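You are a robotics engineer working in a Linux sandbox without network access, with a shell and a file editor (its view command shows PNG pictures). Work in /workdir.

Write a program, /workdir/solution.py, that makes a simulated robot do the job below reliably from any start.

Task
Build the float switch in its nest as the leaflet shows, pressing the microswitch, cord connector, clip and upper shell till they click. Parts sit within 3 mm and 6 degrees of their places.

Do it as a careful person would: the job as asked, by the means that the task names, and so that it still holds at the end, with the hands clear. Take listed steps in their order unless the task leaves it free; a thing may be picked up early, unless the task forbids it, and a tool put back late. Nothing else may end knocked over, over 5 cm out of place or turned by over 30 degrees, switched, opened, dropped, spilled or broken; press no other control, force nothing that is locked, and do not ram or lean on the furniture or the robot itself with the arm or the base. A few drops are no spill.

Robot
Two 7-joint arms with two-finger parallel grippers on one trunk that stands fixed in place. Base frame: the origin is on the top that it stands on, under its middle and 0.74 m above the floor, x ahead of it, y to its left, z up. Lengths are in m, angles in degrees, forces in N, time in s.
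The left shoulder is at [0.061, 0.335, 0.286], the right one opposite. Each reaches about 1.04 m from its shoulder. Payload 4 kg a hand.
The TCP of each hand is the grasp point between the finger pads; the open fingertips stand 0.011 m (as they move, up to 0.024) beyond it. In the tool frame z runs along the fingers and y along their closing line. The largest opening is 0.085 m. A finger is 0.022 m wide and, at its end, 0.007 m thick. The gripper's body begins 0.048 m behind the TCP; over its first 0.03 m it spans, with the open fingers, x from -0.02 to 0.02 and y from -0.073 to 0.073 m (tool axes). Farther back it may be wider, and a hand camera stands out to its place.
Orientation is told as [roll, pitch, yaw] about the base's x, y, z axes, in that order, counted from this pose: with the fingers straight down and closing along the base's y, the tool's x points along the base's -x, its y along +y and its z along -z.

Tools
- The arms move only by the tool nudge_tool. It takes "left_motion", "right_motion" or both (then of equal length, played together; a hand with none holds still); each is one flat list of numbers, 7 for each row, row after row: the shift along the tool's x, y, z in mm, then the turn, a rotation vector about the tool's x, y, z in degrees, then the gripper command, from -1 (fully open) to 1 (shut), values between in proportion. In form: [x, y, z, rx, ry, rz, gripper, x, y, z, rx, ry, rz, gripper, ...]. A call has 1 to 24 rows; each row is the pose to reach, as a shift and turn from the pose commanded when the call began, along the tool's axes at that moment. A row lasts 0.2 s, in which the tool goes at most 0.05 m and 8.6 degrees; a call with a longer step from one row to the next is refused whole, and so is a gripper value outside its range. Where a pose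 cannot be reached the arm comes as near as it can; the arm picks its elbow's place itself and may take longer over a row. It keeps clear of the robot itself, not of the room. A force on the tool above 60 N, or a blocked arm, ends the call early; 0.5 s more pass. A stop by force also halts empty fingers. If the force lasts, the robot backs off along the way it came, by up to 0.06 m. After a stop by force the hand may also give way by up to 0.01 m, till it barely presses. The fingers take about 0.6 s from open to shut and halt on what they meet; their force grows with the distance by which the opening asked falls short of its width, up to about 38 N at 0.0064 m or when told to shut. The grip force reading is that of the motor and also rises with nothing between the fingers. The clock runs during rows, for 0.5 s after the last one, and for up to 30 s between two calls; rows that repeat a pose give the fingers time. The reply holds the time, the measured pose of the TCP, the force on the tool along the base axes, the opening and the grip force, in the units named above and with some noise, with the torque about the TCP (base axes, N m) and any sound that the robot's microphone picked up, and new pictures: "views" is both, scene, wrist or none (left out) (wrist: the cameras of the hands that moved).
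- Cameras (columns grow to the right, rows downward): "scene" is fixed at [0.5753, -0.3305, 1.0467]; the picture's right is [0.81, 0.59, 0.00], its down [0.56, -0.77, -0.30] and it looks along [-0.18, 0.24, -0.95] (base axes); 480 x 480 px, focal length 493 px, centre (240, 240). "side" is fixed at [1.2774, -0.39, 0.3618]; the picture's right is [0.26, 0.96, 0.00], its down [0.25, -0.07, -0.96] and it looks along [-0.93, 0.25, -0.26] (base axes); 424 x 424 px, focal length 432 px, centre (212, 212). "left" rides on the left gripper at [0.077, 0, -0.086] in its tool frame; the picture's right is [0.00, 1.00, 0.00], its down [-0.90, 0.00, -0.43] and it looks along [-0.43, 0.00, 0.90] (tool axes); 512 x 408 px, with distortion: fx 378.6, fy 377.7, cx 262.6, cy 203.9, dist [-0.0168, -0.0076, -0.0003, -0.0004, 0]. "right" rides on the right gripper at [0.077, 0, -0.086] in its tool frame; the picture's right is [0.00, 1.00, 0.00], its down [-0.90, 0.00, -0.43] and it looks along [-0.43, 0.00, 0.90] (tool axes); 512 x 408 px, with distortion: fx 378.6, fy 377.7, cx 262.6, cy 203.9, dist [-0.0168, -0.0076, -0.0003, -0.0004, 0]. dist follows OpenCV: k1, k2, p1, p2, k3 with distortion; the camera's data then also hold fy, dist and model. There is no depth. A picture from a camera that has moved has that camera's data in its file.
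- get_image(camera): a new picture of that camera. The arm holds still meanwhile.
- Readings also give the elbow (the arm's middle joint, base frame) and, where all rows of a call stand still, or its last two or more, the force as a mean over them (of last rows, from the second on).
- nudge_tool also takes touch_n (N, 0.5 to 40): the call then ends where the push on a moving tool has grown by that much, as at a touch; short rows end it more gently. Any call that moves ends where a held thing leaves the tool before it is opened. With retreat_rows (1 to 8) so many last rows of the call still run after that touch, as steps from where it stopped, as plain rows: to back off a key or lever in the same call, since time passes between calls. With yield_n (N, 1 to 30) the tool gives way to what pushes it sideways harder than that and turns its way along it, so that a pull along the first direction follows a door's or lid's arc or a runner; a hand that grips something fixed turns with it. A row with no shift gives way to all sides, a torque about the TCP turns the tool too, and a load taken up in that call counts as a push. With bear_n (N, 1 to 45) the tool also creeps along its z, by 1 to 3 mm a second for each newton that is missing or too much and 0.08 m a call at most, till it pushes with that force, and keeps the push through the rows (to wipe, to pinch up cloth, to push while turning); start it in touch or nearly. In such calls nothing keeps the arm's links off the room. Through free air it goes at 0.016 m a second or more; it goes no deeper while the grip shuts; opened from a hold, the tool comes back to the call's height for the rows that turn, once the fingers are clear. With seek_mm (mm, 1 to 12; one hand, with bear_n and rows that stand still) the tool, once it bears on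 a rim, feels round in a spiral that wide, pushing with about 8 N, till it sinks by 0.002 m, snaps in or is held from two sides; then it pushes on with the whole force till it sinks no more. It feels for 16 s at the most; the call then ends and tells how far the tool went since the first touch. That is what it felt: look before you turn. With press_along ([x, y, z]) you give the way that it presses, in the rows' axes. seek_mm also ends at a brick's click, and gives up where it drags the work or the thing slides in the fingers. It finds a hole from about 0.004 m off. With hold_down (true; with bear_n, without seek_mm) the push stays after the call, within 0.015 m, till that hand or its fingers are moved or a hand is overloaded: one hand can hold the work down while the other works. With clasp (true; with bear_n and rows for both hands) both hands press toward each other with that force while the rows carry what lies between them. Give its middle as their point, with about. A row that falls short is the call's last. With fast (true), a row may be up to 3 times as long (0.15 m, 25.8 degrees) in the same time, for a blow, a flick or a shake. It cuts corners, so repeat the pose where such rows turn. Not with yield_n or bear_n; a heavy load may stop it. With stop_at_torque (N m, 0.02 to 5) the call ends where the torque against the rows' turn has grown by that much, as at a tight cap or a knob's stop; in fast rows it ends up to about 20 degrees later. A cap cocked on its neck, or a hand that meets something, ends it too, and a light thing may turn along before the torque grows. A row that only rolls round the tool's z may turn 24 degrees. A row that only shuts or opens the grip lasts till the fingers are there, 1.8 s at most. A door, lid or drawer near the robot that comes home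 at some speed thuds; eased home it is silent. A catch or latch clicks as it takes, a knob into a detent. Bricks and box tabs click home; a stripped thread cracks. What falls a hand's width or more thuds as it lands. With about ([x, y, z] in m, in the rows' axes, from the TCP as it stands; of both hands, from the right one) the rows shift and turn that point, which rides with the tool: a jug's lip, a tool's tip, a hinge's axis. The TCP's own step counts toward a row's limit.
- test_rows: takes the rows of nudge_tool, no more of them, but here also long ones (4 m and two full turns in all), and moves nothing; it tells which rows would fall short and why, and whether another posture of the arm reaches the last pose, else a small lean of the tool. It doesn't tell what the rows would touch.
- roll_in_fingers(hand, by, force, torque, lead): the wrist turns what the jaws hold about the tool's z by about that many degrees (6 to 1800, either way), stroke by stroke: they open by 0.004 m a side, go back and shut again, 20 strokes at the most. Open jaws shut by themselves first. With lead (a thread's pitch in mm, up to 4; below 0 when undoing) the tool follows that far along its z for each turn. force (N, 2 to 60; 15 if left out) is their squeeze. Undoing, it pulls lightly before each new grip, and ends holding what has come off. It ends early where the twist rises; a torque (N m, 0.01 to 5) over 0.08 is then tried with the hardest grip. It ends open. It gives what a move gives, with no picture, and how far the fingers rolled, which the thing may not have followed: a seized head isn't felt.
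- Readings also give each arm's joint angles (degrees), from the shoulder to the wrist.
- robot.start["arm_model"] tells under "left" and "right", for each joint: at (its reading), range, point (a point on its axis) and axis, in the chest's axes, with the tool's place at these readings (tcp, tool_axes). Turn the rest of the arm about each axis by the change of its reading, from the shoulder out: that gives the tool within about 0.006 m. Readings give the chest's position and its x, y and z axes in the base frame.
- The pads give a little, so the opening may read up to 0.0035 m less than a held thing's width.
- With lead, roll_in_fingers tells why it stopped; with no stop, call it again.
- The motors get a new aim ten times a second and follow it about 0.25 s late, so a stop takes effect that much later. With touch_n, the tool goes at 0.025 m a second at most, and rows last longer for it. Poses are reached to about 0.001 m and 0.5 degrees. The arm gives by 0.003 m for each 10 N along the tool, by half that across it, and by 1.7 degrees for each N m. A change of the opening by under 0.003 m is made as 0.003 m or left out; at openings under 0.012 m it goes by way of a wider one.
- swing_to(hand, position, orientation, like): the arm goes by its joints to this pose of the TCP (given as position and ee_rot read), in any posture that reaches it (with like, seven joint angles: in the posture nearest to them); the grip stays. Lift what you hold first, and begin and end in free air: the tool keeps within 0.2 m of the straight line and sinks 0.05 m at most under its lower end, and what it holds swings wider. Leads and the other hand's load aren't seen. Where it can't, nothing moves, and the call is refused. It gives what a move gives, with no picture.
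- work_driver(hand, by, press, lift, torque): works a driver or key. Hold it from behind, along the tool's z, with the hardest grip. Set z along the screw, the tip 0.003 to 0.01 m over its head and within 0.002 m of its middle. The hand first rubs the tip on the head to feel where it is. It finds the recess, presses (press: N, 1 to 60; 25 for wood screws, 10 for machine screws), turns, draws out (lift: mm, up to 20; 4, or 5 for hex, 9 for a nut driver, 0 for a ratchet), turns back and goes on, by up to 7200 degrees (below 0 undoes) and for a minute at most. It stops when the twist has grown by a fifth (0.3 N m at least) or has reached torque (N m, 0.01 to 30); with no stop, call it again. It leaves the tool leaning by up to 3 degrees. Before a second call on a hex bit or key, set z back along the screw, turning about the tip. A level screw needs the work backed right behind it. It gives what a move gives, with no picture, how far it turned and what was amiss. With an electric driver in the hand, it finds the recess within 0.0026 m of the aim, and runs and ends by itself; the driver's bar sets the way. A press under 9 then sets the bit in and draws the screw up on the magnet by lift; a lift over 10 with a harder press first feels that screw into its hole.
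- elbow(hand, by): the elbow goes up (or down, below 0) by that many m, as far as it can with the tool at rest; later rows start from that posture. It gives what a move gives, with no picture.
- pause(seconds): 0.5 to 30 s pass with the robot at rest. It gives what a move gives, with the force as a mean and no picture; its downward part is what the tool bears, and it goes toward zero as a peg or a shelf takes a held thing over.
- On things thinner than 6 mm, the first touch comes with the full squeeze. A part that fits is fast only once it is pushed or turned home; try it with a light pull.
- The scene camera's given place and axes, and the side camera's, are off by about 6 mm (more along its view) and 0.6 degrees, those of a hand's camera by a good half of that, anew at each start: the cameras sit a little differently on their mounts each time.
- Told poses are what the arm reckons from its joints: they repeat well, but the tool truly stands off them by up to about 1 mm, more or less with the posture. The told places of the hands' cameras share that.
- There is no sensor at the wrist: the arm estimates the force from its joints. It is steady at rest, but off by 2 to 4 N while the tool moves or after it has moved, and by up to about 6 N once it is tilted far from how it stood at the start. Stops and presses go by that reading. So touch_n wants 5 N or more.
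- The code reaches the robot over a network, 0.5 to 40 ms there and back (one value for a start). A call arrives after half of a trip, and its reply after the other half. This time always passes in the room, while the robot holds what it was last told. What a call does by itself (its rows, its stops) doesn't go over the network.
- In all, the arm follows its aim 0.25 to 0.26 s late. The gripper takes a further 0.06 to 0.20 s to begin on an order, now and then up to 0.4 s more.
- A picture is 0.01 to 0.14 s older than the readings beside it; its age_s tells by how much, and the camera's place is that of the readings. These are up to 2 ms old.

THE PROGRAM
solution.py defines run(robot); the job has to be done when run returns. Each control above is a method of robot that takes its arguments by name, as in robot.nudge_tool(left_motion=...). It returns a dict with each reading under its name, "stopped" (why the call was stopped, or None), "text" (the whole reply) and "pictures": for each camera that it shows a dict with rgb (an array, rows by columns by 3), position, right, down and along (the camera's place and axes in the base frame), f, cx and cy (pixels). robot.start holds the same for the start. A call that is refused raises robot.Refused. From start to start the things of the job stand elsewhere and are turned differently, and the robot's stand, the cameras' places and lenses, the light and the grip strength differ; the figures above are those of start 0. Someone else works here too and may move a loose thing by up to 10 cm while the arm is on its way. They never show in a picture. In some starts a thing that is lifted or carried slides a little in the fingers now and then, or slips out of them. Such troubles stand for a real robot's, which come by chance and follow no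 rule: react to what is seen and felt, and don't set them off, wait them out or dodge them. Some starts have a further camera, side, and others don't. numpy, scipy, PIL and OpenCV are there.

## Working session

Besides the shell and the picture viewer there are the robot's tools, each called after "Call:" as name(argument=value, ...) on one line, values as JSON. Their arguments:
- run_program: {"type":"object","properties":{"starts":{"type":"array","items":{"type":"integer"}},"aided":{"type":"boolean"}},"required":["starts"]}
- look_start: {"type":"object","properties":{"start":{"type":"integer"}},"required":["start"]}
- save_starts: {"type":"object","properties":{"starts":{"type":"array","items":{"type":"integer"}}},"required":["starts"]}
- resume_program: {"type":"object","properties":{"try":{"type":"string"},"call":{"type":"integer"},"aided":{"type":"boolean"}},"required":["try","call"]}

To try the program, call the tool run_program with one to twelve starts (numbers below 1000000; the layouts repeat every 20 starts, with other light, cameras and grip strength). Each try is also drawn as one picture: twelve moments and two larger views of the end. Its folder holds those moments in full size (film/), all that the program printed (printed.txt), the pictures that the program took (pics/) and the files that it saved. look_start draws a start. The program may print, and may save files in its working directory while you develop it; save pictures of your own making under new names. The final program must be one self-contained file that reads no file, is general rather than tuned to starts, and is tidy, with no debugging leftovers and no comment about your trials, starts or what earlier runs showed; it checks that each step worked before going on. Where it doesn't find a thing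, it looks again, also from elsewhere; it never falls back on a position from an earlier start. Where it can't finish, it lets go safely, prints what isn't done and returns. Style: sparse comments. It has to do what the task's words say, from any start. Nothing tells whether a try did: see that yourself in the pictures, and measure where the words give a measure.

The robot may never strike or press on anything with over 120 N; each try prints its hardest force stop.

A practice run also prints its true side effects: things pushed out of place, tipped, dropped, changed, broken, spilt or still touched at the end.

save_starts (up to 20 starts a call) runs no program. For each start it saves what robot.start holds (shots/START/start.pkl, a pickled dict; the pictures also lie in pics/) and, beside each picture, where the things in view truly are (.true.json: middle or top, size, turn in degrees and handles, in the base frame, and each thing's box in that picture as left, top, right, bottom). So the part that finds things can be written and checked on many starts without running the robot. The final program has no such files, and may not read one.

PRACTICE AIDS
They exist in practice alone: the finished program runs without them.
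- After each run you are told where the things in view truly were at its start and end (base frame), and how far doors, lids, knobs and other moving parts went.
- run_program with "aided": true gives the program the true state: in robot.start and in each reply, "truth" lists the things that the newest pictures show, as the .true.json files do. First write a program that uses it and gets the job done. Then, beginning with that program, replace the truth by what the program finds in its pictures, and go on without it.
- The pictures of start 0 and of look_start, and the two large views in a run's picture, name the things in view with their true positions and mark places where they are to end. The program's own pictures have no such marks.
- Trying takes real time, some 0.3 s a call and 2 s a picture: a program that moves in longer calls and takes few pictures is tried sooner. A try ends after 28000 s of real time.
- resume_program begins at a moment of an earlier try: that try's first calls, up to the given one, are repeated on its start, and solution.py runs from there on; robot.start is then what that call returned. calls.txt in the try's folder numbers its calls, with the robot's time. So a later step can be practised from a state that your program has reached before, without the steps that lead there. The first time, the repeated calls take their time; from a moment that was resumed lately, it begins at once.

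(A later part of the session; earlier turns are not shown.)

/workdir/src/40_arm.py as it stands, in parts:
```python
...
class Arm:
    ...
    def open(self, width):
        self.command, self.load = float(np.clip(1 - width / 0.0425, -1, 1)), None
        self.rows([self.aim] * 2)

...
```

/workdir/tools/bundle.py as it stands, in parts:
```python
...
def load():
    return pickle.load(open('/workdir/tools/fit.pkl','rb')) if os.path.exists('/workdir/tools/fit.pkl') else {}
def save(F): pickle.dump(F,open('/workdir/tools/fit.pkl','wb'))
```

```bash
cd /workdir && python3 - <<'EOF'
import pickle,numpy as np
s,log=pickle.load(open('runs/105_start215/log.pkl','rb'))
for i,(k,a,o) in enumerate(log):
    if not 314<=i<=358: continue
    t={t['name']:t for t in o.get('truth') or []}
    side='left' if 'left_motion' in a or a.get('hand')=='left' or a.get('camera')=='left' else 'right'
    print(i,k[:5],side[0],o.get('time'),np.round(np.array(o.get(side+'_position',[0,0,0]))*1000,1),o.get(side+'_contact_force',''),o.get(side+'_width',''),*[(n[-4:],tuple(np.round(np.array(t[n]['centre'])*1000).astype(int).tolist()),t[n]['yaw']) for n in ('steel ball','ball cage','lower shell') if n in t])
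EOF
```

```text
314 get_i l None [0 0 0]   ('ball', (199, -199, 32), -30.0) ('cage', (201, -201, 20), -45.0) ('hell', (214, -214, 17), -45.0)
315 nudge l 660.4 [ 198.  -198.9   55.2] [0.6, 1.1, 0.2] 0.026 ('ball', (199, -199, 25), -30.0) ('cage', (201, -201, 20), -45.0) ('hell', (214, -214, 17), -45.0)
316 nudge l 661.5 [ 198.8 -198.8   89.9] [-0.3, 1.1, -0.8] 0.026 ('ball', (199, -199, 25), -30.0) ('cage', (201, -201, 20), -45.0) ('hell', (214, -214, 17), -45.0)
317 get_i l None [0 0 0]   ('ball', (199, -199, 25), -30.0) ('cage', (201, -201, 20), -45.0) ('hell', (214, -214, 17), -45.0)
318 swing l 665.4 [312.6 182.6 559.8] [1.6, 0.3, -1.0] 0.026 ('ball', (199, -199, 25), -30.0) ('cage', (201, -201, 20), -45.0) ('hell', (214, -214, 17), -45.0)
319 get_i r None [0 0 0]   ('ball', (199, -199, 25), -30.0) ('cage', (201, -201, 20), -45.0) ('hell', (214, -214, 17), -45.0)
320 swing l 668.7 [ 146.7 -151.5  320.9] [2.0, 1.9, 0.4] 0.026 ('ball', (199, -199, 25), -30.0) ('cage', (201, -201, 20), -45.0) ('hell', (214, -214, 17), -45.0)
321 get_i l None [0 0 0]   ('ball', (199, -199, 25), -30.0) ('cage', (201, -201, 20), -45.0) ('hell', (214, -214, 17), -45.0)
322 swing l 670.0 [ 212.7 -152.1  294.7] [-1.3, 1.3, -0.9] 0.026 ('ball', (199, -199, 25), -30.0) ('cage', (201, -201, 20), -45.0) ('hell', (214, -214, 17), -45.0)
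323 swing l 679.7 [ 237.5 -204.3  146.2] [1.1, 0.8, 0.3] 0.026 ('ball', (199, -199, 25), -30.0) ('cage', (201, -201, 20), -45.0) ('hell', (214, -214, 17), -45.0)
324 swing l 681.5 [ 178.4 -314.3   90.7] [1.3, 0.9, -0.2] 0.026 ('ball', (199, -199, 25), -30.0) ('cage', (201, -201, 20), -45.0) ('hell', (214, -214, 17), -45.0)
325 get_i l None [0 0 0]   ('ball', (199, -199, 25), -30.0) ('cage', (201, -201, 20), -45.0) ('hell', (214, -214, 17), -45.0)
326 nudge r 683.2 [ 229.4 -569.2  559.3] [1.6, -0.9, -0.8] 0.0 ('ball', (199, -199, 25), -30.0) ('cage', (201, -201, 20), -45.0) ('hell', (214, -214, 17), -45.0)
327 nudge l 684.1 [ 178.9 -313.6  109. ] [0.7, 0.4, -1.2] 0.026 ('ball', (199, -199, 25), -30.0) ('cage', (201, -201, 20), -45.0) ('hell', (214, -214, 17), -45.0)
328 swing l 687.7 [313.  183.  559.9] [2.1, -0.2, -1.6] 0.026 ('ball', (199, -199, 25), -30.0) ('cage', (201, -201, 20), -45.0) ('hell', (214, -214, 17), -45.0)
329 swing r 694.6 [ 227.7 -343.2  110.5] [1.4, -2.3, -0.6] 0.0 ('ball', (199, -199, 25), -30.0) ('cage', (201, -201, 20), -45.0) ('hell', (214, -214, 17), -45.0)
330 nudge r 698.6 [ 183.8 -318.9   50.7] [0.3, -2.1, -1.8] 0.0 ('ball', (199, -199, 25), -30.0) ('cage', (201, -201, 20), -45.0) ('hell', (214, -214, 17), -45.0)
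331 nudge r 701.5 [ 184.5 -318.6   41.7] [-0.6, -2.3, 1.2] 0.0 ('ball', (199, -199, 25), -30.0) ('cage', (201, -201, 20), -45.0) ('hell', (214, -214, 17), -45.0)
332 nudge r 705.9 [ 227.4 -344.    41.7] [-1.8, -2.5, 2.4] 0.0 ('ball', (199, -199, 25), -30.0) ('cage', (201, -201, 20), -45.0) ('hell', (214, -214, 17), -45.0)
333 nudge r 707.6 [ 227.3 -343.1   50.7] [0.3, -2.1, -2.4] 0.0 ('ball', (199, -199, 25), -30.0) ('cage', (201, -201, 20), -45.0) ('hell', (214, -214, 17), -45.0)
334 nudge r 709.1 [ 227.5 -343.1  110.8] [-0.2, -3.0, -1.6] 0.0 ('ball', (199, -199, 25), -30.0) ('cage', (201, -201, 20), -45.0) ('hell', (214, -214, 17), -45.0)
335 swing r 712.6 [ 229.8 -569.6  559.2] [0.2, -0.5, 1.5] 0.0 ('ball', (199, -199, 25), -30.0) ('cage', (201, -201, 20), -45.0) ('hell', (214, -214, 17), -45.0)
336 swing l 716.6 [ 235.7 -339.6  121.2] [1.6, 1.2, -1.1] 0.026 ('ball', (199, -199, 25), -30.0) ('cage', (201, -201, 20), -45.0) ('hell', (214, -214, 17), -45.0)
337 get_i l None [0 0 0]   ('ball', (199, -199, 25), -30.0) ('cage', (201, -201, 20), -45.0) ('hell', (214, -214, 17), -45.0)
338 swing l 723.9 [ 220.6 -350.1  120.6] [1.2, 1.1, -0.5] 0.026 ('ball', (199, -199, 25), -30.0) ('cage', (201, -201, 20), -45.0) ('hell', (214, -214, 17), -45.0)
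339 get_i l None [0 0 0]   ('ball', (199, -199, 25), -30.0) ('cage', (201, -201, 20), -45.0) ('hell', (214, -214, 17), -45.0)
340 swing l 729.9 [ 217.8 -338.9  120.1] [1.3, -0.1, -0.8] 0.026 ('ball', (199, -199, 25), -30.0) ('cage', (201, -201, 20), -45.0) ('hell', (214, -214, 17), -45.0)
341 nudge l 731.0 [ 217.8 -338.8  120.1] [1.1, 0.1, -0.7] 0.0492 ('ball', (199, -199, 25), -30.0) ('cage', (201, -201, 20), -45.0) ('hell', (214, -214, 17), -45.0)
342 get_i l None [0 0 0]   ('ball', (199, -199, 25), -30.0) ('cage', (201, -201, 20), -45.0) ('hell', (214, -214, 17), -45.0)
343 nudge l 735.0 [ 218.  -338.6   43.3] [1.4, 0.8, 0.4] 0.0492 ('ball', (199, -199, 25), -30.0) ('cage', (201, -201, 20), -45.0) ('hell', (214, -214, 17), -45.0)
344 get_i l None [0 0 0]   ('ball', (199, -199, 25), -30.0) ('cage', (201, -201, 20), -45.0) ('hell', (214, -214, 17), -45.0)
345 nudge l 737.4 [ 218.2 -338.8   28.8] [0.9, 0.5, -0.3] 0.0492 ('ball', (199, -199, 25), -30.0) ('cage', (201, -201, 20), -45.0) ('hell', (214, -214, 17), -45.0)
346 nudge l 738.7 [ 218.2 -338.9   29.1] [1.3, 0.6, -0.1] 0.0333 ('ball', (199, -199, 25), -30.0) ('cage', (201, -201, 20), -45.0) ('hell', (214, -214, 17), -45.0)
347 get_i l None [0 0 0]   ('ball', (199, -199, 25), -30.0) ('cage', (201, -201, 20), -45.0) ('hell', (214, -214, 17), -45.0)
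348 nudge l 740.5 [ 218.  -338.8  114.2] [1.4, 0.2, -0.6] 0.0333 ('ball', (199, -199, 25), -30.0) ('cage', (201, -201, 20), -45.0) ('hell', (214, -214, 17), -45.0)
349 get_i l None [0 0 0]   ('ball', (199, -199, 25), -30.0) ('cage', (201, -201, 20), -45.0) ('hell', (214, -214, 17), -45.0)
350 swing l 743.7 [ 201.4 -201.4   95. ] [0.3, 0.3, -1.5] 0.0333 ('ball', (199, -199, 25), -30.0) ('cage', (201, -201, 20), -45.0) ('hell', (214, -214, 17), -45.0)
351 get_i l None [0 0 0]   ('ball', (199, -199, 25), -30.0) ('cage', (201, -201, 20), -45.0) ('hell', (214, -214, 17), -45.0)
352 nudge l 746.4 [ 201.4 -202.4   67. ] [1.2, 1.6, 0.4] 0.0333 ('ball', (199, -199, 25), -30.0) ('cage', (201, -201, 20), -45.0) ('hell', (214, -214, 17), -45.0)
353 get_i l None [0 0 0]   ('ball', (199, -199, 25), -30.0) ('cage', (201, -201, 20), -45.0) ('hell', (214, -214, 17), -45.0)
354 nudge l 748.3 [ 202.7 -202.7   67.3] [0.4, 2.2, -0.2] 0.0333 ('ball', (199, -199, 25), -30.0) ('cage', (201, -201, 20), -45.0) ('hell', (214, -214, 17), -45.0)
355 nudge l 751.4 [ 202.4 -202.6   55.6] [1.1, 0.8, -0.2] 0.0333 ('ball', (202, -201, 25), -14.0) ('cage', (202, -202, 20), -45.0) ('hell', (214, -214, 17), -45.0)
356 get_i l None [0 0 0]   ('ball', (202, -201, 25), -14.0) ('cage', (202, -202, 20), -45.0) ('hell', (214, -214, 17), -45.0)
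357 nudge l 753.1 [ 202.4 -202.7   55.7] [1.2, 0.8, -0.3] 0.0401 ('ball', (202, -201, 25), -14.0) ('cage', (202, -202, 20), -45.0) ('hell', (214, -214, 17), -45.0)
358 nudge l 754.2 [ 202.5 -202.4   90.4] [-0.3, 0.4, -1.4] 0.0401 ('ball', (202, -201, 25), -14.0) ('cage', (202, -202, 20), -45.0) ('hell', (214, -214, 17), -45.0)
```

```bash
cd /workdir && awk '/===== clip 707/,/===== upper shell 770/' runs/105_start215/notes.txt | cut -c1-170 | head -30; grep -n -B12 'built steel ball' runs/105_start215/notes.txt | cut -c1-170; sed -n '/def update/,/def track/p' src/50_cell.py | grep dbg
```

```text
===== clip 707.6 334
guesses clip [7.6, 7.6, 6.23, 6.21, 5.69, 5.69, 5.32, 5.32]
astray clip score 17.78 share 0.663 [ 218.1 -338.9    7.4] yaw 137.944 lean 0.008 TRUE c(218.0 -338.0 8.0) yaw 138.0 tilt 0 z [0.0, 0.016]
astray took 5.329 views 337 339
grasp (0, 0) True left width 0.033 lie None
track (218.3 -338.9 -0.3 | 0.0 -0.0 137.9) 0.7
track (218.1 -338.9 -0.5 | 0.0 0.0 137.8) 0.764
gripped (217.9 -339.0 -0.5 | 0.0 0.1 138.0) 0.699 width 0.033 in hand (0.0 0.1 -0.3 | -0.0 0.0 0.1)
in hand (0.2 -0.0 -0.3 | 0.0 -0.3 -0.0) kept 0.667 free 0.676 px 0.181 0.033
in hand (0.1 0.0 0.1 | -0.0 -0.1 -0.0) kept 0.605 free 0.607 px 0.071 0.033
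nest moved (0.3 -0.4 0.4 | -0.0 -0.0 0.1) 0.83 / lower shell (-0.2 -0.1 0.0 | -0.0 0.0 0.1) 0.49 / ball cage (0.5 0.0 -0.0 | 0.0 0.0 -0.1) 0.67
hover error (-1.1 0.4 41.1 | -0.1 0.2 0.2)
in hand (-0.2 0.0 -0.3 | -0.0 0.2 -0.1) kept 0.64 free 0.639 px 0.171 0.033
nest moved (-0.2 0.2 -0.1 | 0.0 -0.0 -0.0) 0.86 / lower shell (0.2 0.0 -0.0 | -0.0 -0.0 0.0) 0.56 / ball cage (0.6 0.0 0.0 | 0.0 -0.0 -0.2) 0.39
hover error (-0.8 -0.3 13.1 | -0.1 0.2 0.3)
in hand (-0.1 0.0 -0.3 | 0.0 -0.0 -0.1) kept 0.64 free 0.651 px 0.317 0.033
down (0.2 0.1 1.6 | -0.1 0.2 -0.2) [ 1.1  0.8 -0.2] proud 1.678
nest moved (0.1 -0.2 -0.4 | 0.0 -0.0 0.0) 0.87 / lower shell (0.3 0.0 0.0 | -0.0 0.0 0.2) 0.49 / ball cage (0.8 -0.1 -0.0 | 0.0 0.0 -0.2) 0.24
built clip (0.8 -0.0 1.7 | -0.1 -1.1 -0.3) 0.704 TRUE c(-17.7 0.8 25.2) yaw 180 tilt 0 z [0.025, 0.041]
press touch (-0.3 0.1 0.3 | -0.2 0.1 -0.0) [0.8 1.4 6. ]
push 0.01 [ 0.8  1.3 13.2] (-0.5 0.3 0.6 | -0.4 0.4 0.0)
push 0.013 [ 0.3  0.3 17.3] (-0.8 0.1 0.7 | -0.6 0.6 -0.0)
push 0.016 [ 0.8  1.4 22. ] (-1.0 0.2 0.8 | -0.6 0.7 -0.0)
push 0.019 [ 0.6  1.8 26.3] (-1.1 0.2 1.0 | -0.7 0.9 0.0)
   [nudge_tool t=766.4] heard: snap
push 0.022 [ 1.7  1.3 29.9] (-0.8 -0.1 1.9 | -0.8 0.9 -0.0)
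===== upper shell 770.9 371
208-track (346.4 -300.3 -0.4 | 0.0 -0.0 137.7) 0.525
209-gripped (346.5 -300.4 -0.4 | -0.0 0.0 140.0) 0.404 width 0.019 in hand (-0.5 -0.0 -0.5 | -0.3 -0.0 -0.1)
210-in hand (-0.8 -0.0 -0.8 | 0.0 -0.0 -0.0) kept 0.418 free 0.49 px 0.673 0.019
211-in hand (-0.2 0.0 0.2 | 0.0 -0.0 0.0) kept 0.419 free 0.425 px 0.216 0.019
212-nest moved (0.2 -0.1 0.6 | -0.0 0.0 -0.0) 0.71 / lower shell (-0.3 -0.2 -0.0 | 0.0 0.0 0.0) 0.70 / ball cage (-0.0 0.1 0.0 | -0.0 -0.0 -0.1) 0.64
213-hover error (-0.5 -0.4 47.3 | -0.0 -0.1 0.1)
214-in hand (0.3 0.1 -0.4 | 0.0 0.0 0.0) kept 0.405 free 0.427 px 0.283 0.019
215-nest moved (-0.0 -0.1 -0.3 | -0.0 0.0 -0.0) 0.69 / lower shell (-0.5 -0.2 -0.0 | 0.0 0.0 0.1) 0.68 / ball cage (0.0 0.1 0.0 | -0.0 0.0 0.0) 0.67
216-hover error (0.2 -0.2 23.0 | -0.0 -0.1 0.0)
217-in hand (0.1 0.1 0.0 | 0.0 0.0 0.0) kept 0.431 free 0.432 px 0.4 0.019
218-down (-0.2 -0.2 7.7 | 0.1 -0.1 -0.0) [0.6 1.2 0.1] proud 7.71
219-nest moved (0.1 0.1 0.0 | 0.0 0.0 -0.0) 0.69 / lower shell (-0.5 -0.1 -0.0 | -0.0 0.0 0.1) 0.71 / ball cage (0.1 0.0 0.0 | 0.0 -0.0 -0.1) 0.70
220:built steel ball (-0.0 0.1 0.0 | -0.0 0.0 -0.0) 0.65 TRUE c(-21.7 0.4 17.1) yaw 15 tilt 0 z [0.015, 0.034]
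        text = 'nest moved %s %.2f' % (pose_text(inv(self.nest) @ nest), share)  # dbg
                text += ' / %s %s %.2f' % (part.name, pose_text(inv(self.home(part)) @ T), share)  # dbg
        note(text)  # dbg
```

```bash
cd /workdir && python3 - <<'EOF'
import pickle,numpy as np
from PIL import Image
s,log=pickle.load(open('runs/105_start215/log.pkl','rb'))
W=Image.new('RGB',(1024,816))
for j,i in enumerate((347,351,353,356)):
    W.paste(Image.fromarray(np.asarray(list(log[i][2]['pictures'].values())[0]['rgb'])),((j%2)*512,(j//2)*408))
    print(i,[(t['name'],t['centre'],t['yaw']) for t in log[i][2]['truth'] if t['name']=='cage clip'])
W.save('view/a.png')
EOF
```

```text
347 [('cage clip', [0.218, -0.338, 0.008], 138.0)]
351 [('cage clip', [0.201, -0.201, 0.074], 135.0)]
353 [('cage clip', [0.201, -0.202, 0.046], 135.0)]
356 [('cage clip', [0.202, -0.202, 0.034], 135.0)]
```

View /workdir/view/a.png

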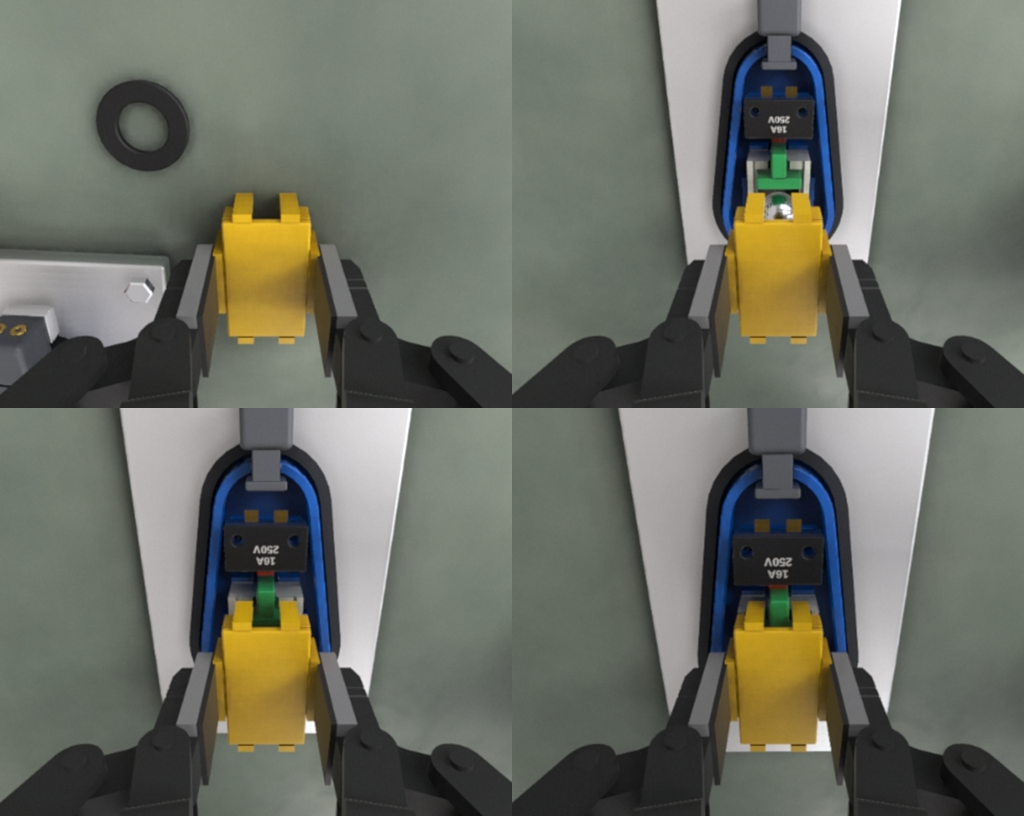

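```bash
cd /workdir && ls && wc -l src/*.py && diff -r src src_101 | head -150 && cp -r src src_105
```

```text
pics
runs
shots
solution.py
src
src_009
src_014
src_020
src_022
src_025
src_030
src_036
src_037
src_038
src_039
src_040
src_041
src_042
src_043
src_046
src_056
src_064
src_065
src_087
src_097
src_101
start0
tools
view
    82 src/10_head.py
   143 src/20_mesh.py
   175 src/25_parts.py
   288 src/30_view.py
    96 src/35_chart.py
   354 src/40_arm.py
   413 src/50_cell.py
   453 src/60_build.py
  2004 total
diff -r src/60_build.py src_101/60_build.py
7d6
< LEANS = range(0, 61, 15)
136d134
<             body = apply(part.pose, part.model.vertices)
138,140c136
<             if body[:, 2].min() < 0.003 and not part.round:
<                 self.drag(part, body, relief)
<             raise Trouble(f'no hand could grip the {part.name} where it lay')
---
>             raise Trouble(f'no hand can get at the {part.name}')
142,181d137
< 
<     def pulls(self, part, body, relief):
<         """Shifts over free bench that take a part away from the robot's feet, toward the nest if they can."""
<         feet = np.array([(0, 0), *(arm.chain.foot for arm in self.cell.arms)])
<         outward = part.spot - self.cell.nest[:3, 3]
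<         for pull in sorted(level(circle(0, 0, 0.05, 12), 0), key=lambda pull: pull @ outward):
<             before, after = (np.linalg.norm(feet - p[:2], axis=1).min() for p in (part.spot, part.spot + pull))
<             swept = np.vstack([body + share * pull for share in (0.3, 0.65, 1)])
<             if after > min(before + 0.03, 0.15) and not relief.under(swept).any():
<                 yield pull
< 
<     def drags(self, part, body, relief):
<         """Ways for shut fingers that lean along a pull to come down on a part: arm, posture, rest, poses, pull."""
<         cell, top = self.cell, body[:, 2].max()
<         hand = np.vstack([finger_points(0), HAND_POINTS])
<         pulls = self.pulls(part, body, relief)
<         for tilt, pull, yaw, arm in itertools.product(LEANS, pulls, (0, 180, 90, 270), cell.arms):
<             tool = turn(y=tilt, z=math.degrees(math.atan2(pull[1], pull[0]))) @ turn(z=yaw) @ DOWN
<             tips = apply(tool, level(oblong(-0.01, 0.01, -0.006, 0.006), tip_reach(0)))
<             tool = shift(*part.spot - tips[tips[:, 2] < tips[:, 2].min() + MM].mean(0)) @ tool
<             poses = [shift(*share * pull + z * UP) @ tool
<                      for share, z in ((1, cell.headroom()), (0, top + 0.008), (0, 0.002), (1, 0.002))]
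<             if all(relief.room(apply(T, hand)) > 0 for T in poses):
<                 q, _, rest = cell.reach(arm, poses, 0)
<                 if q is not None:
<                     yield arm, q, rest, poses[1:3], pull
< 
<     def drag(self, part, body, relief):
<         """Draws a part into the open under the fingertips, if there is a way."""
<         for arm, q, rest, (over, under), pull in itertools.islice(self.drags(part, body, relief), 1):
<             note('drag', arm.side, pose_text(over @ DOWN), pull / MM)  # dbg
<             arm.open(0)
<             self.cell.bring(arm, q, rest)
<             arm.approach(over)
<             arm.feel(shift(z=-0.002) @ under)
<             note('drag touch', pose_text(arm.pose @ DOWN), arm.read('contact_force'))  # dbg
<             arm.play([shift(*share * pull - MM * UP) @ arm.aim for share in (0, 1)], 0.003, touch_n=14)
<             note('drag end', pose_text(arm.pose @ DOWN), arm.read('contact_force'))  # dbg
<             part.spot = part.spot + pull
<             arm.rise((over - arm.aim)[2, 3], pace=0.002)
```

```bash
cd /workdir && cat src/10_head.py src/50_cell.py
```

```text
"""Builds the float switch in its nest, in the leaflet's order.

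Parts are found by colour, measured by fitting edge models to the hand cameras'
pictures, measured again in the fingers, set in and, where they snap, pressed
till the microphone reports the click.
"""
import collections
import contextlib
import copy
import functools
import itertools
import math

import cv2
import numpy as np
from numpy.linalg import inv
from scipy import ndimage
from scipy.spatial import ConvexHull
from scipy.spatial.transform import Rotation

MM = 0.001
UP = np.array([0.0, 0.0, 1.0])


class Trouble(Exception):
    """A step went wrong in a way that another attempt may mend."""


# ---------------------------------------------------------------- geometry

def frame(R=np.eye(3), p=(0, 0, 0)):
    T = np.eye(4)
    T[:3, :3], T[:3, 3] = R, p
    return T


def shift(x=0.0, y=0.0, z=0.0):
    return frame(p=(x, y, z))


def turn(x=0.0, y=0.0, z=0.0):
    return frame(Rotation.from_euler('xyz', [x, y, z], degrees=True).as_matrix())


def apply(T, pts):
    return np.asarray(pts) @ T[:3, :3].T + T[:3, 3]


def twist(v):
    return frame(Rotation.from_rotvec(v[3:]).as_matrix(), v[:3])


def rotvec(T):
    return Rotation.from_matrix(T[:3, :3]).as_rotvec(degrees=True)


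def heading(T):
    return math.degrees(math.atan2(T[1, 0], T[0, 0]))


def lean(T):
    return math.degrees(math.acos(np.clip(T[2, 2], -1, 1)))


def angle(A, B):
    return np.linalg.norm(rotvec(inv(A) @ B))


def upright(T, z=0.0):
    return shift(T[0, 3], T[1, 3], z) @ turn(z=heading(T))


def wrap(a):
    return (a + 180) % 360 - 180


def unit(v):
    return v / np.maximum(np.linalg.norm(v, axis=-1, keepdims=True), 1e-12)


DOWN = frame(np.diag([-1.0, 1.0, -1.0]))

# ---------------------------------------------------------------- the bench and what is on it

NEST = Model(nest_solids())
BOLTS = Model([loft([level(circle(x, y, 5, 6), z) for z in (7, 12)]) for x in (-71, 81) for y in (-41, 41)])
SEAT = shift(z=0.008)
SHEET = Model([box(-215, 215, -3, 300, -1, 0)])
SHEET_SLOPE = 63.2
AHEAD = shift(0.35, -0.15)
LOOKOUTS = ((0, 0), (0.22, 0.08), (-0.22, 0.08), (0.2, -0.2), (-0.2, -0.2), (0, 0.1), (0, -0.15))


def on_bench(pose):
    return lean(pose) < 1.5 and pose[2, 3] < 0.003


class Relief:
    """How high some triangles stand over each millimetre of the bench, with a margin round them."""
    CORNER, SIZE = np.array([-0.5, -1.0]), 1700

    def __init__(self, faces):
        heights, tops = np.zeros((self.SIZE, self.SIZE), np.float32), faces[..., 2].max(1)
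        for k in np.argsort(tops):
            cv2.fillConvexPoly(heights, self.cells(faces[k]), float(tops[k]))
        self.heights = cv2.dilate(heights, cv2.getStructuringElement(cv2.MORPH_ELLIPSE, (5, 5)))

    def cells(self, pts):
        return np.clip(np.round((pts[:, :2] - self.CORNER) / MM), 0, self.SIZE - 1).astype(np.int32)

    def under(self, pts):
        column, row = self.cells(pts).T
        return self.heights[row, column]

    def room(self, pts):
        """The least height of some points over it."""
        return (pts[:, 2] - self.under(pts)).min()


class Cell:
    """The robot, and where the nest, the leaflet and the parts were last seen."""

    def __init__(self, robot):
        self.robot, self.last, self.clicks = robot, robot.start, 0
        self.arms = [Arm(self, 'right'), Arm(self, 'left')]
        self.parts, self.built = leaflet_parts(), []
        self.nest = self.surveyed = self.leaflet = self.scene_fix = self.charts = None

    def call(self, name, **arguments):
        self.last = getattr(self.robot, name)(**arguments)
        trace(self, name, arguments)  # dbg
        self.clicks += sum(line.count('snap') + line.count('click')
                           for line in self.last['text'].splitlines() if line.startswith('heard'))
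        return self.last

    def room_gap(self, spheres):
        """Least distance of spheres from the leaflet and the wall behind it."""
        z, radius = spheres[:, 2], spheres[:, 3]
        if self.leaflet is None:
            return (z - radius - 0.24).min()
        across, depth, _ = apply(inv(self.leaflet), spheres[:, :3]).T
        slope = math.radians(SHEET_SLOPE)
        sheet = np.max([z * math.cos(slope) - depth * math.sin(slope), z - 0.27, np.abs(across) - 0.22], axis=0)
        back = self.nest[:2, 1] * np.sign(self.nest[:2, 1] @ self.leaflet[:2, 1])
        wall = max(self.leaflet[:2, 3] @ back + 0.2, *(arm.chain.foot @ back + 0.11 for arm in self.arms))
        return (np.minimum(sheet, wall - spheres[:, :2] @ back) - radius).min()

    def relief(self, leave):
        """The nest and all parts but one."""
        faces = [NEST.faces(self.nest), BOLTS.faces(self.nest)]
        for part in self.parts:
            if part is not leave and part.pose is not None:
                faces.append(part.model.faces(part.pose))
            elif part is not leave and part.spot is not None:
                drum = loft([level(circle(0, 0, 0.7 * part.radius / MM), z) for z in (0, part.model.high[2] / MM)])
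                faces.append(Model([drum]).faces(shift(*part.spot)))
        return Relief(np.vstack(faces))

    def top(self):
        """The height of what is built."""
        return max([NEST.high[2]] + [part.pose[2, 3] + part.model.high[2] for part in self.built])

    def headroom(self):
        """The height at which the fingers and their load pass over everything."""
        return max(self.top(), 0.029) + 0.025 + 0.025 * any(part.astray for part in self.parts)

    def body(self, viewer=None):
        """Spheres over the robot, but for the arm that holds the camera."""
        spheres = [MAST]
        for arm in self.arms:
            spheres += arm.chain.spheres(arm.joints, arm.width)[:1 if arm is viewer else 3]
        return np.vstack(spheres)

    def covers(self, leave=None):
        """The faces of the nest and of what is built in it."""
        return [NEST.faces(self.nest)] + [part.model.faces(part.pose) for part in self.built if part is not leave]

    def chart(self, view):
        fixed = [] if self.leaflet is None else [SHEET.faces(self.leaflet @ turn(x=SHEET_SLOPE)), *self.covers()]
        return Chart(view, self.body(view.arm) if view.body is None else view.body, fixed)

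    def reach(self, arm, poses, opening, margin=MARGIN):
        """A posture for the first of some poses, its cost, and where the other arm is to rest."""
        other = arm.other
        rests = ([other.joints] if other.pose[2, 3] > 0.5 else []) + other.rests()
        for k, rest in enumerate(rests):
            if other.clearance(rest, others=arm.rests()[0]) > 0.01:
                q, cost = arm.posture(poses, opening, margin, rest)
                if q is not None:
                    return q, cost + 0.3 * k, rest
                if cost is None:
                    break
        return None, math.inf, None

    def bring(self, arm, q, rest):
        if np.abs(arm.other.joints - rest)[:6].max() > 2:
            if arm.other.clearance(rest) < 0.01:
                arm.park()
            arm.other.go(rest)
        arm.go(q)
        if not arm.calibrated:
            arm.calibrate()

    def look_at(self, spot, height=0.07, after=None, arms=None):
        """A picture of a place by the hand that gets there most easily; after a view, from another side."""
        options = []
        for arm in [after.arm] if after else arms or self.arms:
            out = unit(np.r_[spot[:2] - arm.chain.foot, 0])
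            for extra, back, tilt in ((0, 0, 0), (0, 0.04, 8), (0.03, 0.07, 20), (0.06, -0.06, -15), (0.08, 0.12, 32)):
                tip = shift(*spot * [1, 1, 0] - back * out + (height + extra) * UP)
                lean_out = twist(np.r_[0, 0, 0, math.radians(tilt) * np.cross(out, UP)])
                found = []
                for yaw in heading(arm.pose @ DOWN) + (np.arange(90, 271, 45) if after else np.arange(0, 360, 45)):
                    T = tip @ lean_out @ turn(z=yaw) @ DOWN @ shift(0.4 * (height - 0.07), 0, -0.02)
                    q, cost, rest = self.reach(arm, [T], 0.07)
                    if q is not None:
                        travel = np.abs(q - arm.joints).max() / 90 + 0.5 * (arm.other.pose[2, 3] < 0.5)
                        found.append((cost + travel + abs(tilt) / 4, arm, q, rest))
                options += found
                if found:
                    break
        if not options:
            raise Trouble('no hand camera can get there')
        _, arm, q, rest = min(options, key=lambda option: option[0])
        self.bring(arm, q, rest)
        if arm.width < 0.02:
            arm.open(0.06)
        return arm.look()

    def overviews(self):
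        """Pictures of the bench: the scene camera's, then a hand camera's from high over one place after another."""
        for arm in self.arms:
            arm.park()
        view = View(self.robot.get_image(camera='scene')['pictures']['scene'])
        view.told, view.body = self.scene_fix @ view.told, self.body()
        yield view
        for x, y in LOOKOUTS:
            try:
                view = self.look_at(apply(AHEAD if self.nest is None else self.nest, (x, y, 0)), 0.3)
            except Trouble:
                continue
            view.body = self.body(view.arm)
            yield view

    def survey(self):
        """Finds the nest, the leaflet and the parts."""
        for arm in self.arms:
            if arm.pose[2, 3] < 0.35:
                arm.rise(0.36 - arm.pose[2, 3], pace=0.03)
        self.nest = self.leaflet = None
        self.scene_fix, views, charts = np.eye(4), [], []
        for view in self.overviews():
            views.append(view)
            charts.append(self.chart(view))
            if self.nest is None:
                rough, score = charts[-1].nest()
                note('nest', pose_text(rough), score)  # dbg
                if score < 0.62:
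                    continue
                self.nest, by_scene = rough, view.arm is None
            leaflet, score, source = best_of((*chart.leaflet(self.nest), chart) for chart in charts)
            note('leaflet', pose_text(leaflet), score)  # dbg
            if score > 0.7 - 0.05 * len(views):
                self.leaflet = leaflet
                if first := self.measure_nest(self.arms):
                    break
                self.nest = self.leaflet = None
        else:
            raise Trouble('the nest and the leaflet are not to be seen')
        if by_scene:
            self.scene_fix = shift(*(self.nest - rough)[:2, 3])
            views[0].told = self.scene_fix @ views[0].told
        if source is charts[0]:
            self.leaflet = self.scene_fix @ self.leaflet
        self.charts = [self.chart(view) for view in views]
        for part in self.parts:
            spots = sorted((spot for chart in self.charts for spot in chart.spots(part)), key=lambda spot: spot[0])
            part.spot = next((spot for misfit, spot in spots if misfit < 2), None)
            note('spot', part.name, part.spot, [round(m, 1) for m, _ in spots[:3]])  # dbg
        with contextlib.suppress(Trouble):
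            self.measure_nest([first.other])

    def measure_nest(self, arms):
        """Takes a close look at the nest; gives the arm that saw it, or None.

        The nest stands on the bench, so its height in the picture is that arm's own error.
        """
        view, found = self.look_at(self.nest[:3, 3], 0.1, arms=arms), []
        for way in (0, 180):
            _, T = ranked(matches(view, NEST, [self.nest @ turn(z=way + a) for a in range(-6, 7, 2)], 0.03))[0]
            found.append(refine(view, NEST, T, 0.015, (4, 4, 2, 0.1, 0.1, 2), yaws=range(-4, 5, 2)))
        T, share = best_of(found)
        note('nest', pose_text(T), share, [round(s, 2) for _, s in found], view.arm.side)  # dbg
        if share < 0.45:
            return None
        self.nest = self.surveyed = upright(T)
        view.arm.correct(-T[2, 3])
        return view.arm

    def home(self, part):
        """Where a part belongs, going by the built part that it sits in."""
        shell, cage, home = self.parts[0], self.parts[3], self.nest @ SEAT @ part.place
        base = cage if part.name in ('striker', 'steel ball', 'clip') else shell
        return home if part is base else upright(base.pose @ inv(base.place) @ part.place, home[2, 3])

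    def in_place(self, part, pose):
        """Whether a pose is a part's place, or just above it."""
        off = min((inv(self.home(part)) @ pose @ turn(z=a) for a in part.turns), key=lambda T: abs(heading(T)))
        square = part.round or np.linalg.norm(rotvec(off)) < 4.5
        return square and np.linalg.norm(off[:2, 3]) < part.slack and -0.002 < off[2, 3] < 0.0035

    def sits(self, view, part):
        """Whether a picture shows a part in its place; the ball may lie anywhere along the cage, but is then loose."""
        self.update(view)
        home, others = self.home(part), self.covers(part)
        if part.round:
            sigma = (1, 0.5, 0.3, 0.01, 0.01, 0.01)
            part.pose, share = best_of(fit([view], part.model, home @ shift(x * MM), sigma, others=others)
                                       for x in range(-7, 9))
            note('built', part.name, pose_text(inv(home) @ part.pose), share, truth_text(self, part))  # dbg
            part.loose = not (share > 0.42 and self.in_place(part, part.pose))
            return share > 0.42
        T, share = fit([view], part.model, home, (1.5, 1.5, 1.5, 2, 2, 2), others=others)
        note('built', part.name, pose_text(inv(home) @ T), share, truth_text(self, part))  # dbg
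        return share > 0.42 and self.in_place(part, T) and not backward(view, part, T, share, others)

    def look_into(self, part, after=None):
        return self.look_at(self.home(part)[:3, 3], self.top() + 0.04, after)

    def update(self, view):
        """Measures the nest again, and the shell and the cage, which have some play."""
        load = view.arm.load
        hand = [load.part.model.faces(view.tool @ load.pose)] if load else []
        sigma, others = (1.5, 1.5, 0.7, 0.05, 0.05, 0.5), self.covers()[1:] + hand
        near = fit([view], NEST, self.nest, sigma, others=others)
        afresh = refine(view, NEST, self.surveyed, 0.006, sigma, others, yaws=(-1, 0, 1))
        nest, share = afresh if afresh[1] > near[1] + 0.03 else near
        text = 'nest moved %s %.2f' % (pose_text(inv(self.nest) @ nest), share)  # dbg
        moved = upright(nest, nest[2, 3]) @ inv(self.nest) if share > 0.45 else np.eye(4)
        self.nest = moved @ self.nest
        for part in self.built:
            part.pose = moved @ part.pose
        for k, part in enumerate(self.built):
            if part.name in ('lower shell', 'ball cage'):
                T, share = fit([view], part.model, part.pose, (0.7, 0.7, 0.1, 0.05, 0.05, 0.7),
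                               others=self.covers(part) + hand, spreads=(2, 1.5, 1, 0.8))
                text += ' / %s %s %.2f' % (part.name, pose_text(inv(self.home(part)) @ T), share)  # dbg
                if share > 0.42:
                    moved = upright(T, part.pose[2, 3]) @ inv(part.pose)
                    for later in self.built[k:]:
                        later.pose = moved @ later.pose
        note(text)  # dbg

    def track(self, view, part, reach):
        """Measures a part again that should be where it was."""
        T, share = refine(view, part.model, part.pose, reach, FLAT if on_bench(part.pose) else (2, 2, 0.7, 1, 1, 3))
        note('track', pose_text(T), share)  # dbg
        if share < 0.7 * part.least or backward(view, part, T, share):
            part.astray |= part.misses > 1
            raise Trouble(f'the {part.name} is not as it was seen')
        part.pose = frame(part.pose[:3, :3], T[:3, 3]) if part.round else T

    def recognise(self, view, chart, part, spot):
        """The pose of a part that stands on the bench within 2 cm of a spot, or None."""
        yaws = [0] if part.round else range(0, 360 // len(part.turns), 8)
        found = []
        for _, T in ranked(matches(view, part.model, [shift(*spot[:2]) @ turn(z=yaw) for yaw in yaws], 0.02)):
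            if len(found) < 4 and all(abs(wrap(heading(T) - heading(tried))) > 20 for tried, _ in found):
                found.append(refine(view, part.model, T, 0.006, FLAT, yaws=(0, -4, 4)))
        T, share = best_of(found + [refine(view, part.model, best_of(found)[0] @ part.half_turn, 0.003, FLAT)])
        misfit = chart.mismatch(part, apply(T, part.model.middle))
        note('recognise', part.name, share, pose_text(T), 'colour', misfit)  # dbg
        if share < part.least or misfit > (25 if share > 0.65 else 9):
            return None
        return shift(*T[:3, 3]) if part.round else T

    def places(self, part):
        """Where to look for a part: where it was, then wherever a fresh overview shows something like it."""
        if part.spot is not None:
            yield part.spot
        for limit in (2.5, 6):
            for view in self.overviews():
                spots = self.chart(view).spots(part)
                yield from [spot for misfit, spot in spots[:3] if misfit < limit + 4 * (len(spots) == 1)]
            part.astray = True
            yield self.nest[:3, 3]

    def find(self, part):
        """Measures where a part lies, and the parts that stand close by."""
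        part.pose = None
        for spot in self.places(part):
            view = self.look_at(spot, 0.1 if part.astray else 0.07)
            chart = self.chart(view)
            if part.astray:
                poses = [self.recognise_astray(view, part)]
            else:
                poses = (self.recognise(view, chart, part, s) for s in [s for _, s in chart.spots(part)[:2]] + [spot])
            part.pose = next((T for T in poses if T is not None), None)
            if part.pose is not None:
                part.spot = apply(part.pose, part.model.middle) * [1, 1, 0]
                for other in self.parts:
                    if other is not part and other not in self.built:
                        self.notice(view, chart, other, part)
                return
        part.steps += 3
        raise Trouble(f'the {part.name} is nowhere to be seen')

    def notice(self, view, chart, other, part):
        for misfit, spot in chart.spots(other)[:1]:
            if misfit < 3 and part.radius < np.linalg.norm(spot - part.spot) < part.radius + other.radius + 0.04:
                T = self.recognise(view, chart, other, spot)
                if T is not None and np.linalg.norm(T[:3, 3] - part.spot) > part.radius:
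                    other.pose, other.spot = T, T[:3, 3]

    def guesses(self, view, chart, part, relief):
        """Ways in which a part may lie on the bench or the nest, going by one picture; the likeliest first."""
        over_nest = apply(self.nest, [(x * MM, y * MM, 0) for x in range(-75, 90, 40) for y in (-40, 0, 40)])
        over_nest[:, 2] = 0.7 * relief.under(over_nest)
        spots = [spot for _, spot in chart.spots(part)[:3]] + list(over_nest[view.inside(view.project(over_nest), 20)])
        hits = [hit for spot in spots
                for hit in matches(view, part.model, [shift(*spot) @ T for T in part.lies()], 0.025)]
        note('guesses', part.name, [round(s, 2) for s, _ in ranked(hits)[:8]])  # dbg
        return part.distinct(ranked((score * self.vacancy(part, T), T) for score, T in hits if score > 1.5), 16, 25)

    def vacancy(self, part, T):
        """The trust in a pose of a part, which is less where another part was seen."""
        middle = apply(T, part.model.middle)
        taken = any(np.linalg.norm((middle - other.spot)[:2]) < other.radius + 0.004
                    for other in self.parts if other is not part and other.spot is not None)
        return 0.7 if taken else 1.0

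    def misfit(self, view, bench, part, T):
        """How far a picture's colour is from a part's where that would show; all blacks count alike."""
        colour = np.maximum(surface_colour(view, part.model, T, self.covers()) - bench, [-0.85, -np.inf, -np.inf])
        return part.mismatch(colour, in_nest=np.linalg.norm((T - self.nest)[:2, 3]) < 0.07)

    def judge(self, views, bench, part, T, trust):
        """A pose with its score and with the share of its edges that two views show, each times the trust in it."""
        score, share = agreement(views, part.model, T, self.covers())
        possible = (self.misfit(views[0], bench, part, T) < (15 if part.vivid else 25)
                    and apply(T, part.model.vertices)[:, 2].min() > -0.004)
        note('   judge', 'score', score, 'share', share, 'colour', self.misfit(views[0], bench, part, T), trust, (apply(T, part.model.middle) / MM).round(1), 'yaw', heading(T), 'lean', lean(T)) if VERBOSE else 0  # dbg
        trust *= self.vacancy(part, T) * possible
        return T, score * trust, share * trust

    def askew(self, view, part):
        """The pose in which a picture shows a part lying on its place, as a list of one or none."""
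        middle = shift(*part.model.middle)
        poses = [self.home(part) @ middle @ shift(z=0.003) @ turn(*by) @ inv(middle)
                 for by in itertools.product([0] if part.round else range(-20, 21, 10), repeat=3)]
        hits = ranked(matches(view, part.model, poses, 0.006, self.covers()))[:4]
        T, share = best_of(settle([view], part, T, self.covers()) for _, T in hits)
        note('askew', pose_text(inv(self.home(part)) @ T), share)  # dbg
        return [T] if share > 0.5 else []

    def recognise_astray(self, view, part):
        """The pose of a part that may lie anyhow, from a picture and a second one from another side; or None."""
        chart, model, relief = self.chart(view), part.model, self.relief(part)
        landed = []
        if self.misfit(view, chart.bench, part, self.home(part)) < 15:
            if self.sits(view, part) and self.sits(self.look_into(part, after=view), part):
                return self.home(part)
            landed = self.askew(view, part)
        known = [(NEST, self.nest)] + [(other.model, other.pose) for other in self.built]
        sifted = [sift(view, part, chart.bench, known)]
        guesses = landed + self.guesses(sifted[0], chart, part, relief)
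        if not guesses:
            return None
        views, found = [view, self.look_at(apply(guesses[0], model.middle), 0.1, after=view)], [(None, 0, 0)]
        for T in guesses:
            ray = apply(T, model.middle) - view.pose[:3, 3]
            T = shift(*-ray * apply(T, model.vertices)[:, 2].min() / ray[2]) @ T
            if not relief.under(apply(T, [model.middle]))[0]:
                T, _ = refine(view, model, T, 0.003, FLAT, self.covers(), yaws=(0, -4, 4))
                T, _ = fit(views, model, T, FLAT, shift(*T[:3, 3]), self.covers())
                found.append(self.judge(views, chart.bench, part, T, 1.0))
        sifted.append(sift(views[1], part, chart.bench, known))
        tried = []
        for middle in (apply(T, model.middle) for T in guesses):
            if best_of(found)[2] < 0.5 and len(tried) < 2 and all(np.linalg.norm(middle - p) > 0.02 for p in tried):
                tried.append(middle)
                for T in landed * (len(tried) == 1) + tumble(sifted, part, middle):
                    T, _ = settle(views, part, T, self.covers())
                    propped = relief.under(apply(T, model.vertices)).any()
                    found.append(self.judge(views, chart.bench, part, T, 0.9 if propped else 0.7))
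        T, _, share = best_of(found)
        note('astray', part.name, 'score', _, 'share', share, *([] if T is None else [(apply(T, model.middle) / MM).round(1), 'yaw', heading(T), 'lean', lean(T)]), truth_world(part))  # dbg
        if share < 0.9 * part.least:
            return None
        if part.flip is None:
            return shift(*T[:3, 3]) if part.round else T
        note('print', [print_shows(v, S) for S in (T, T @ part.flip) for v in views])  # dbg
        return max((T, T @ part.flip),
                   key=lambda S: 0.02 * S[:3, 2] @ part.top + part.printed * sum(print_shows(v, S) for v in views))
```

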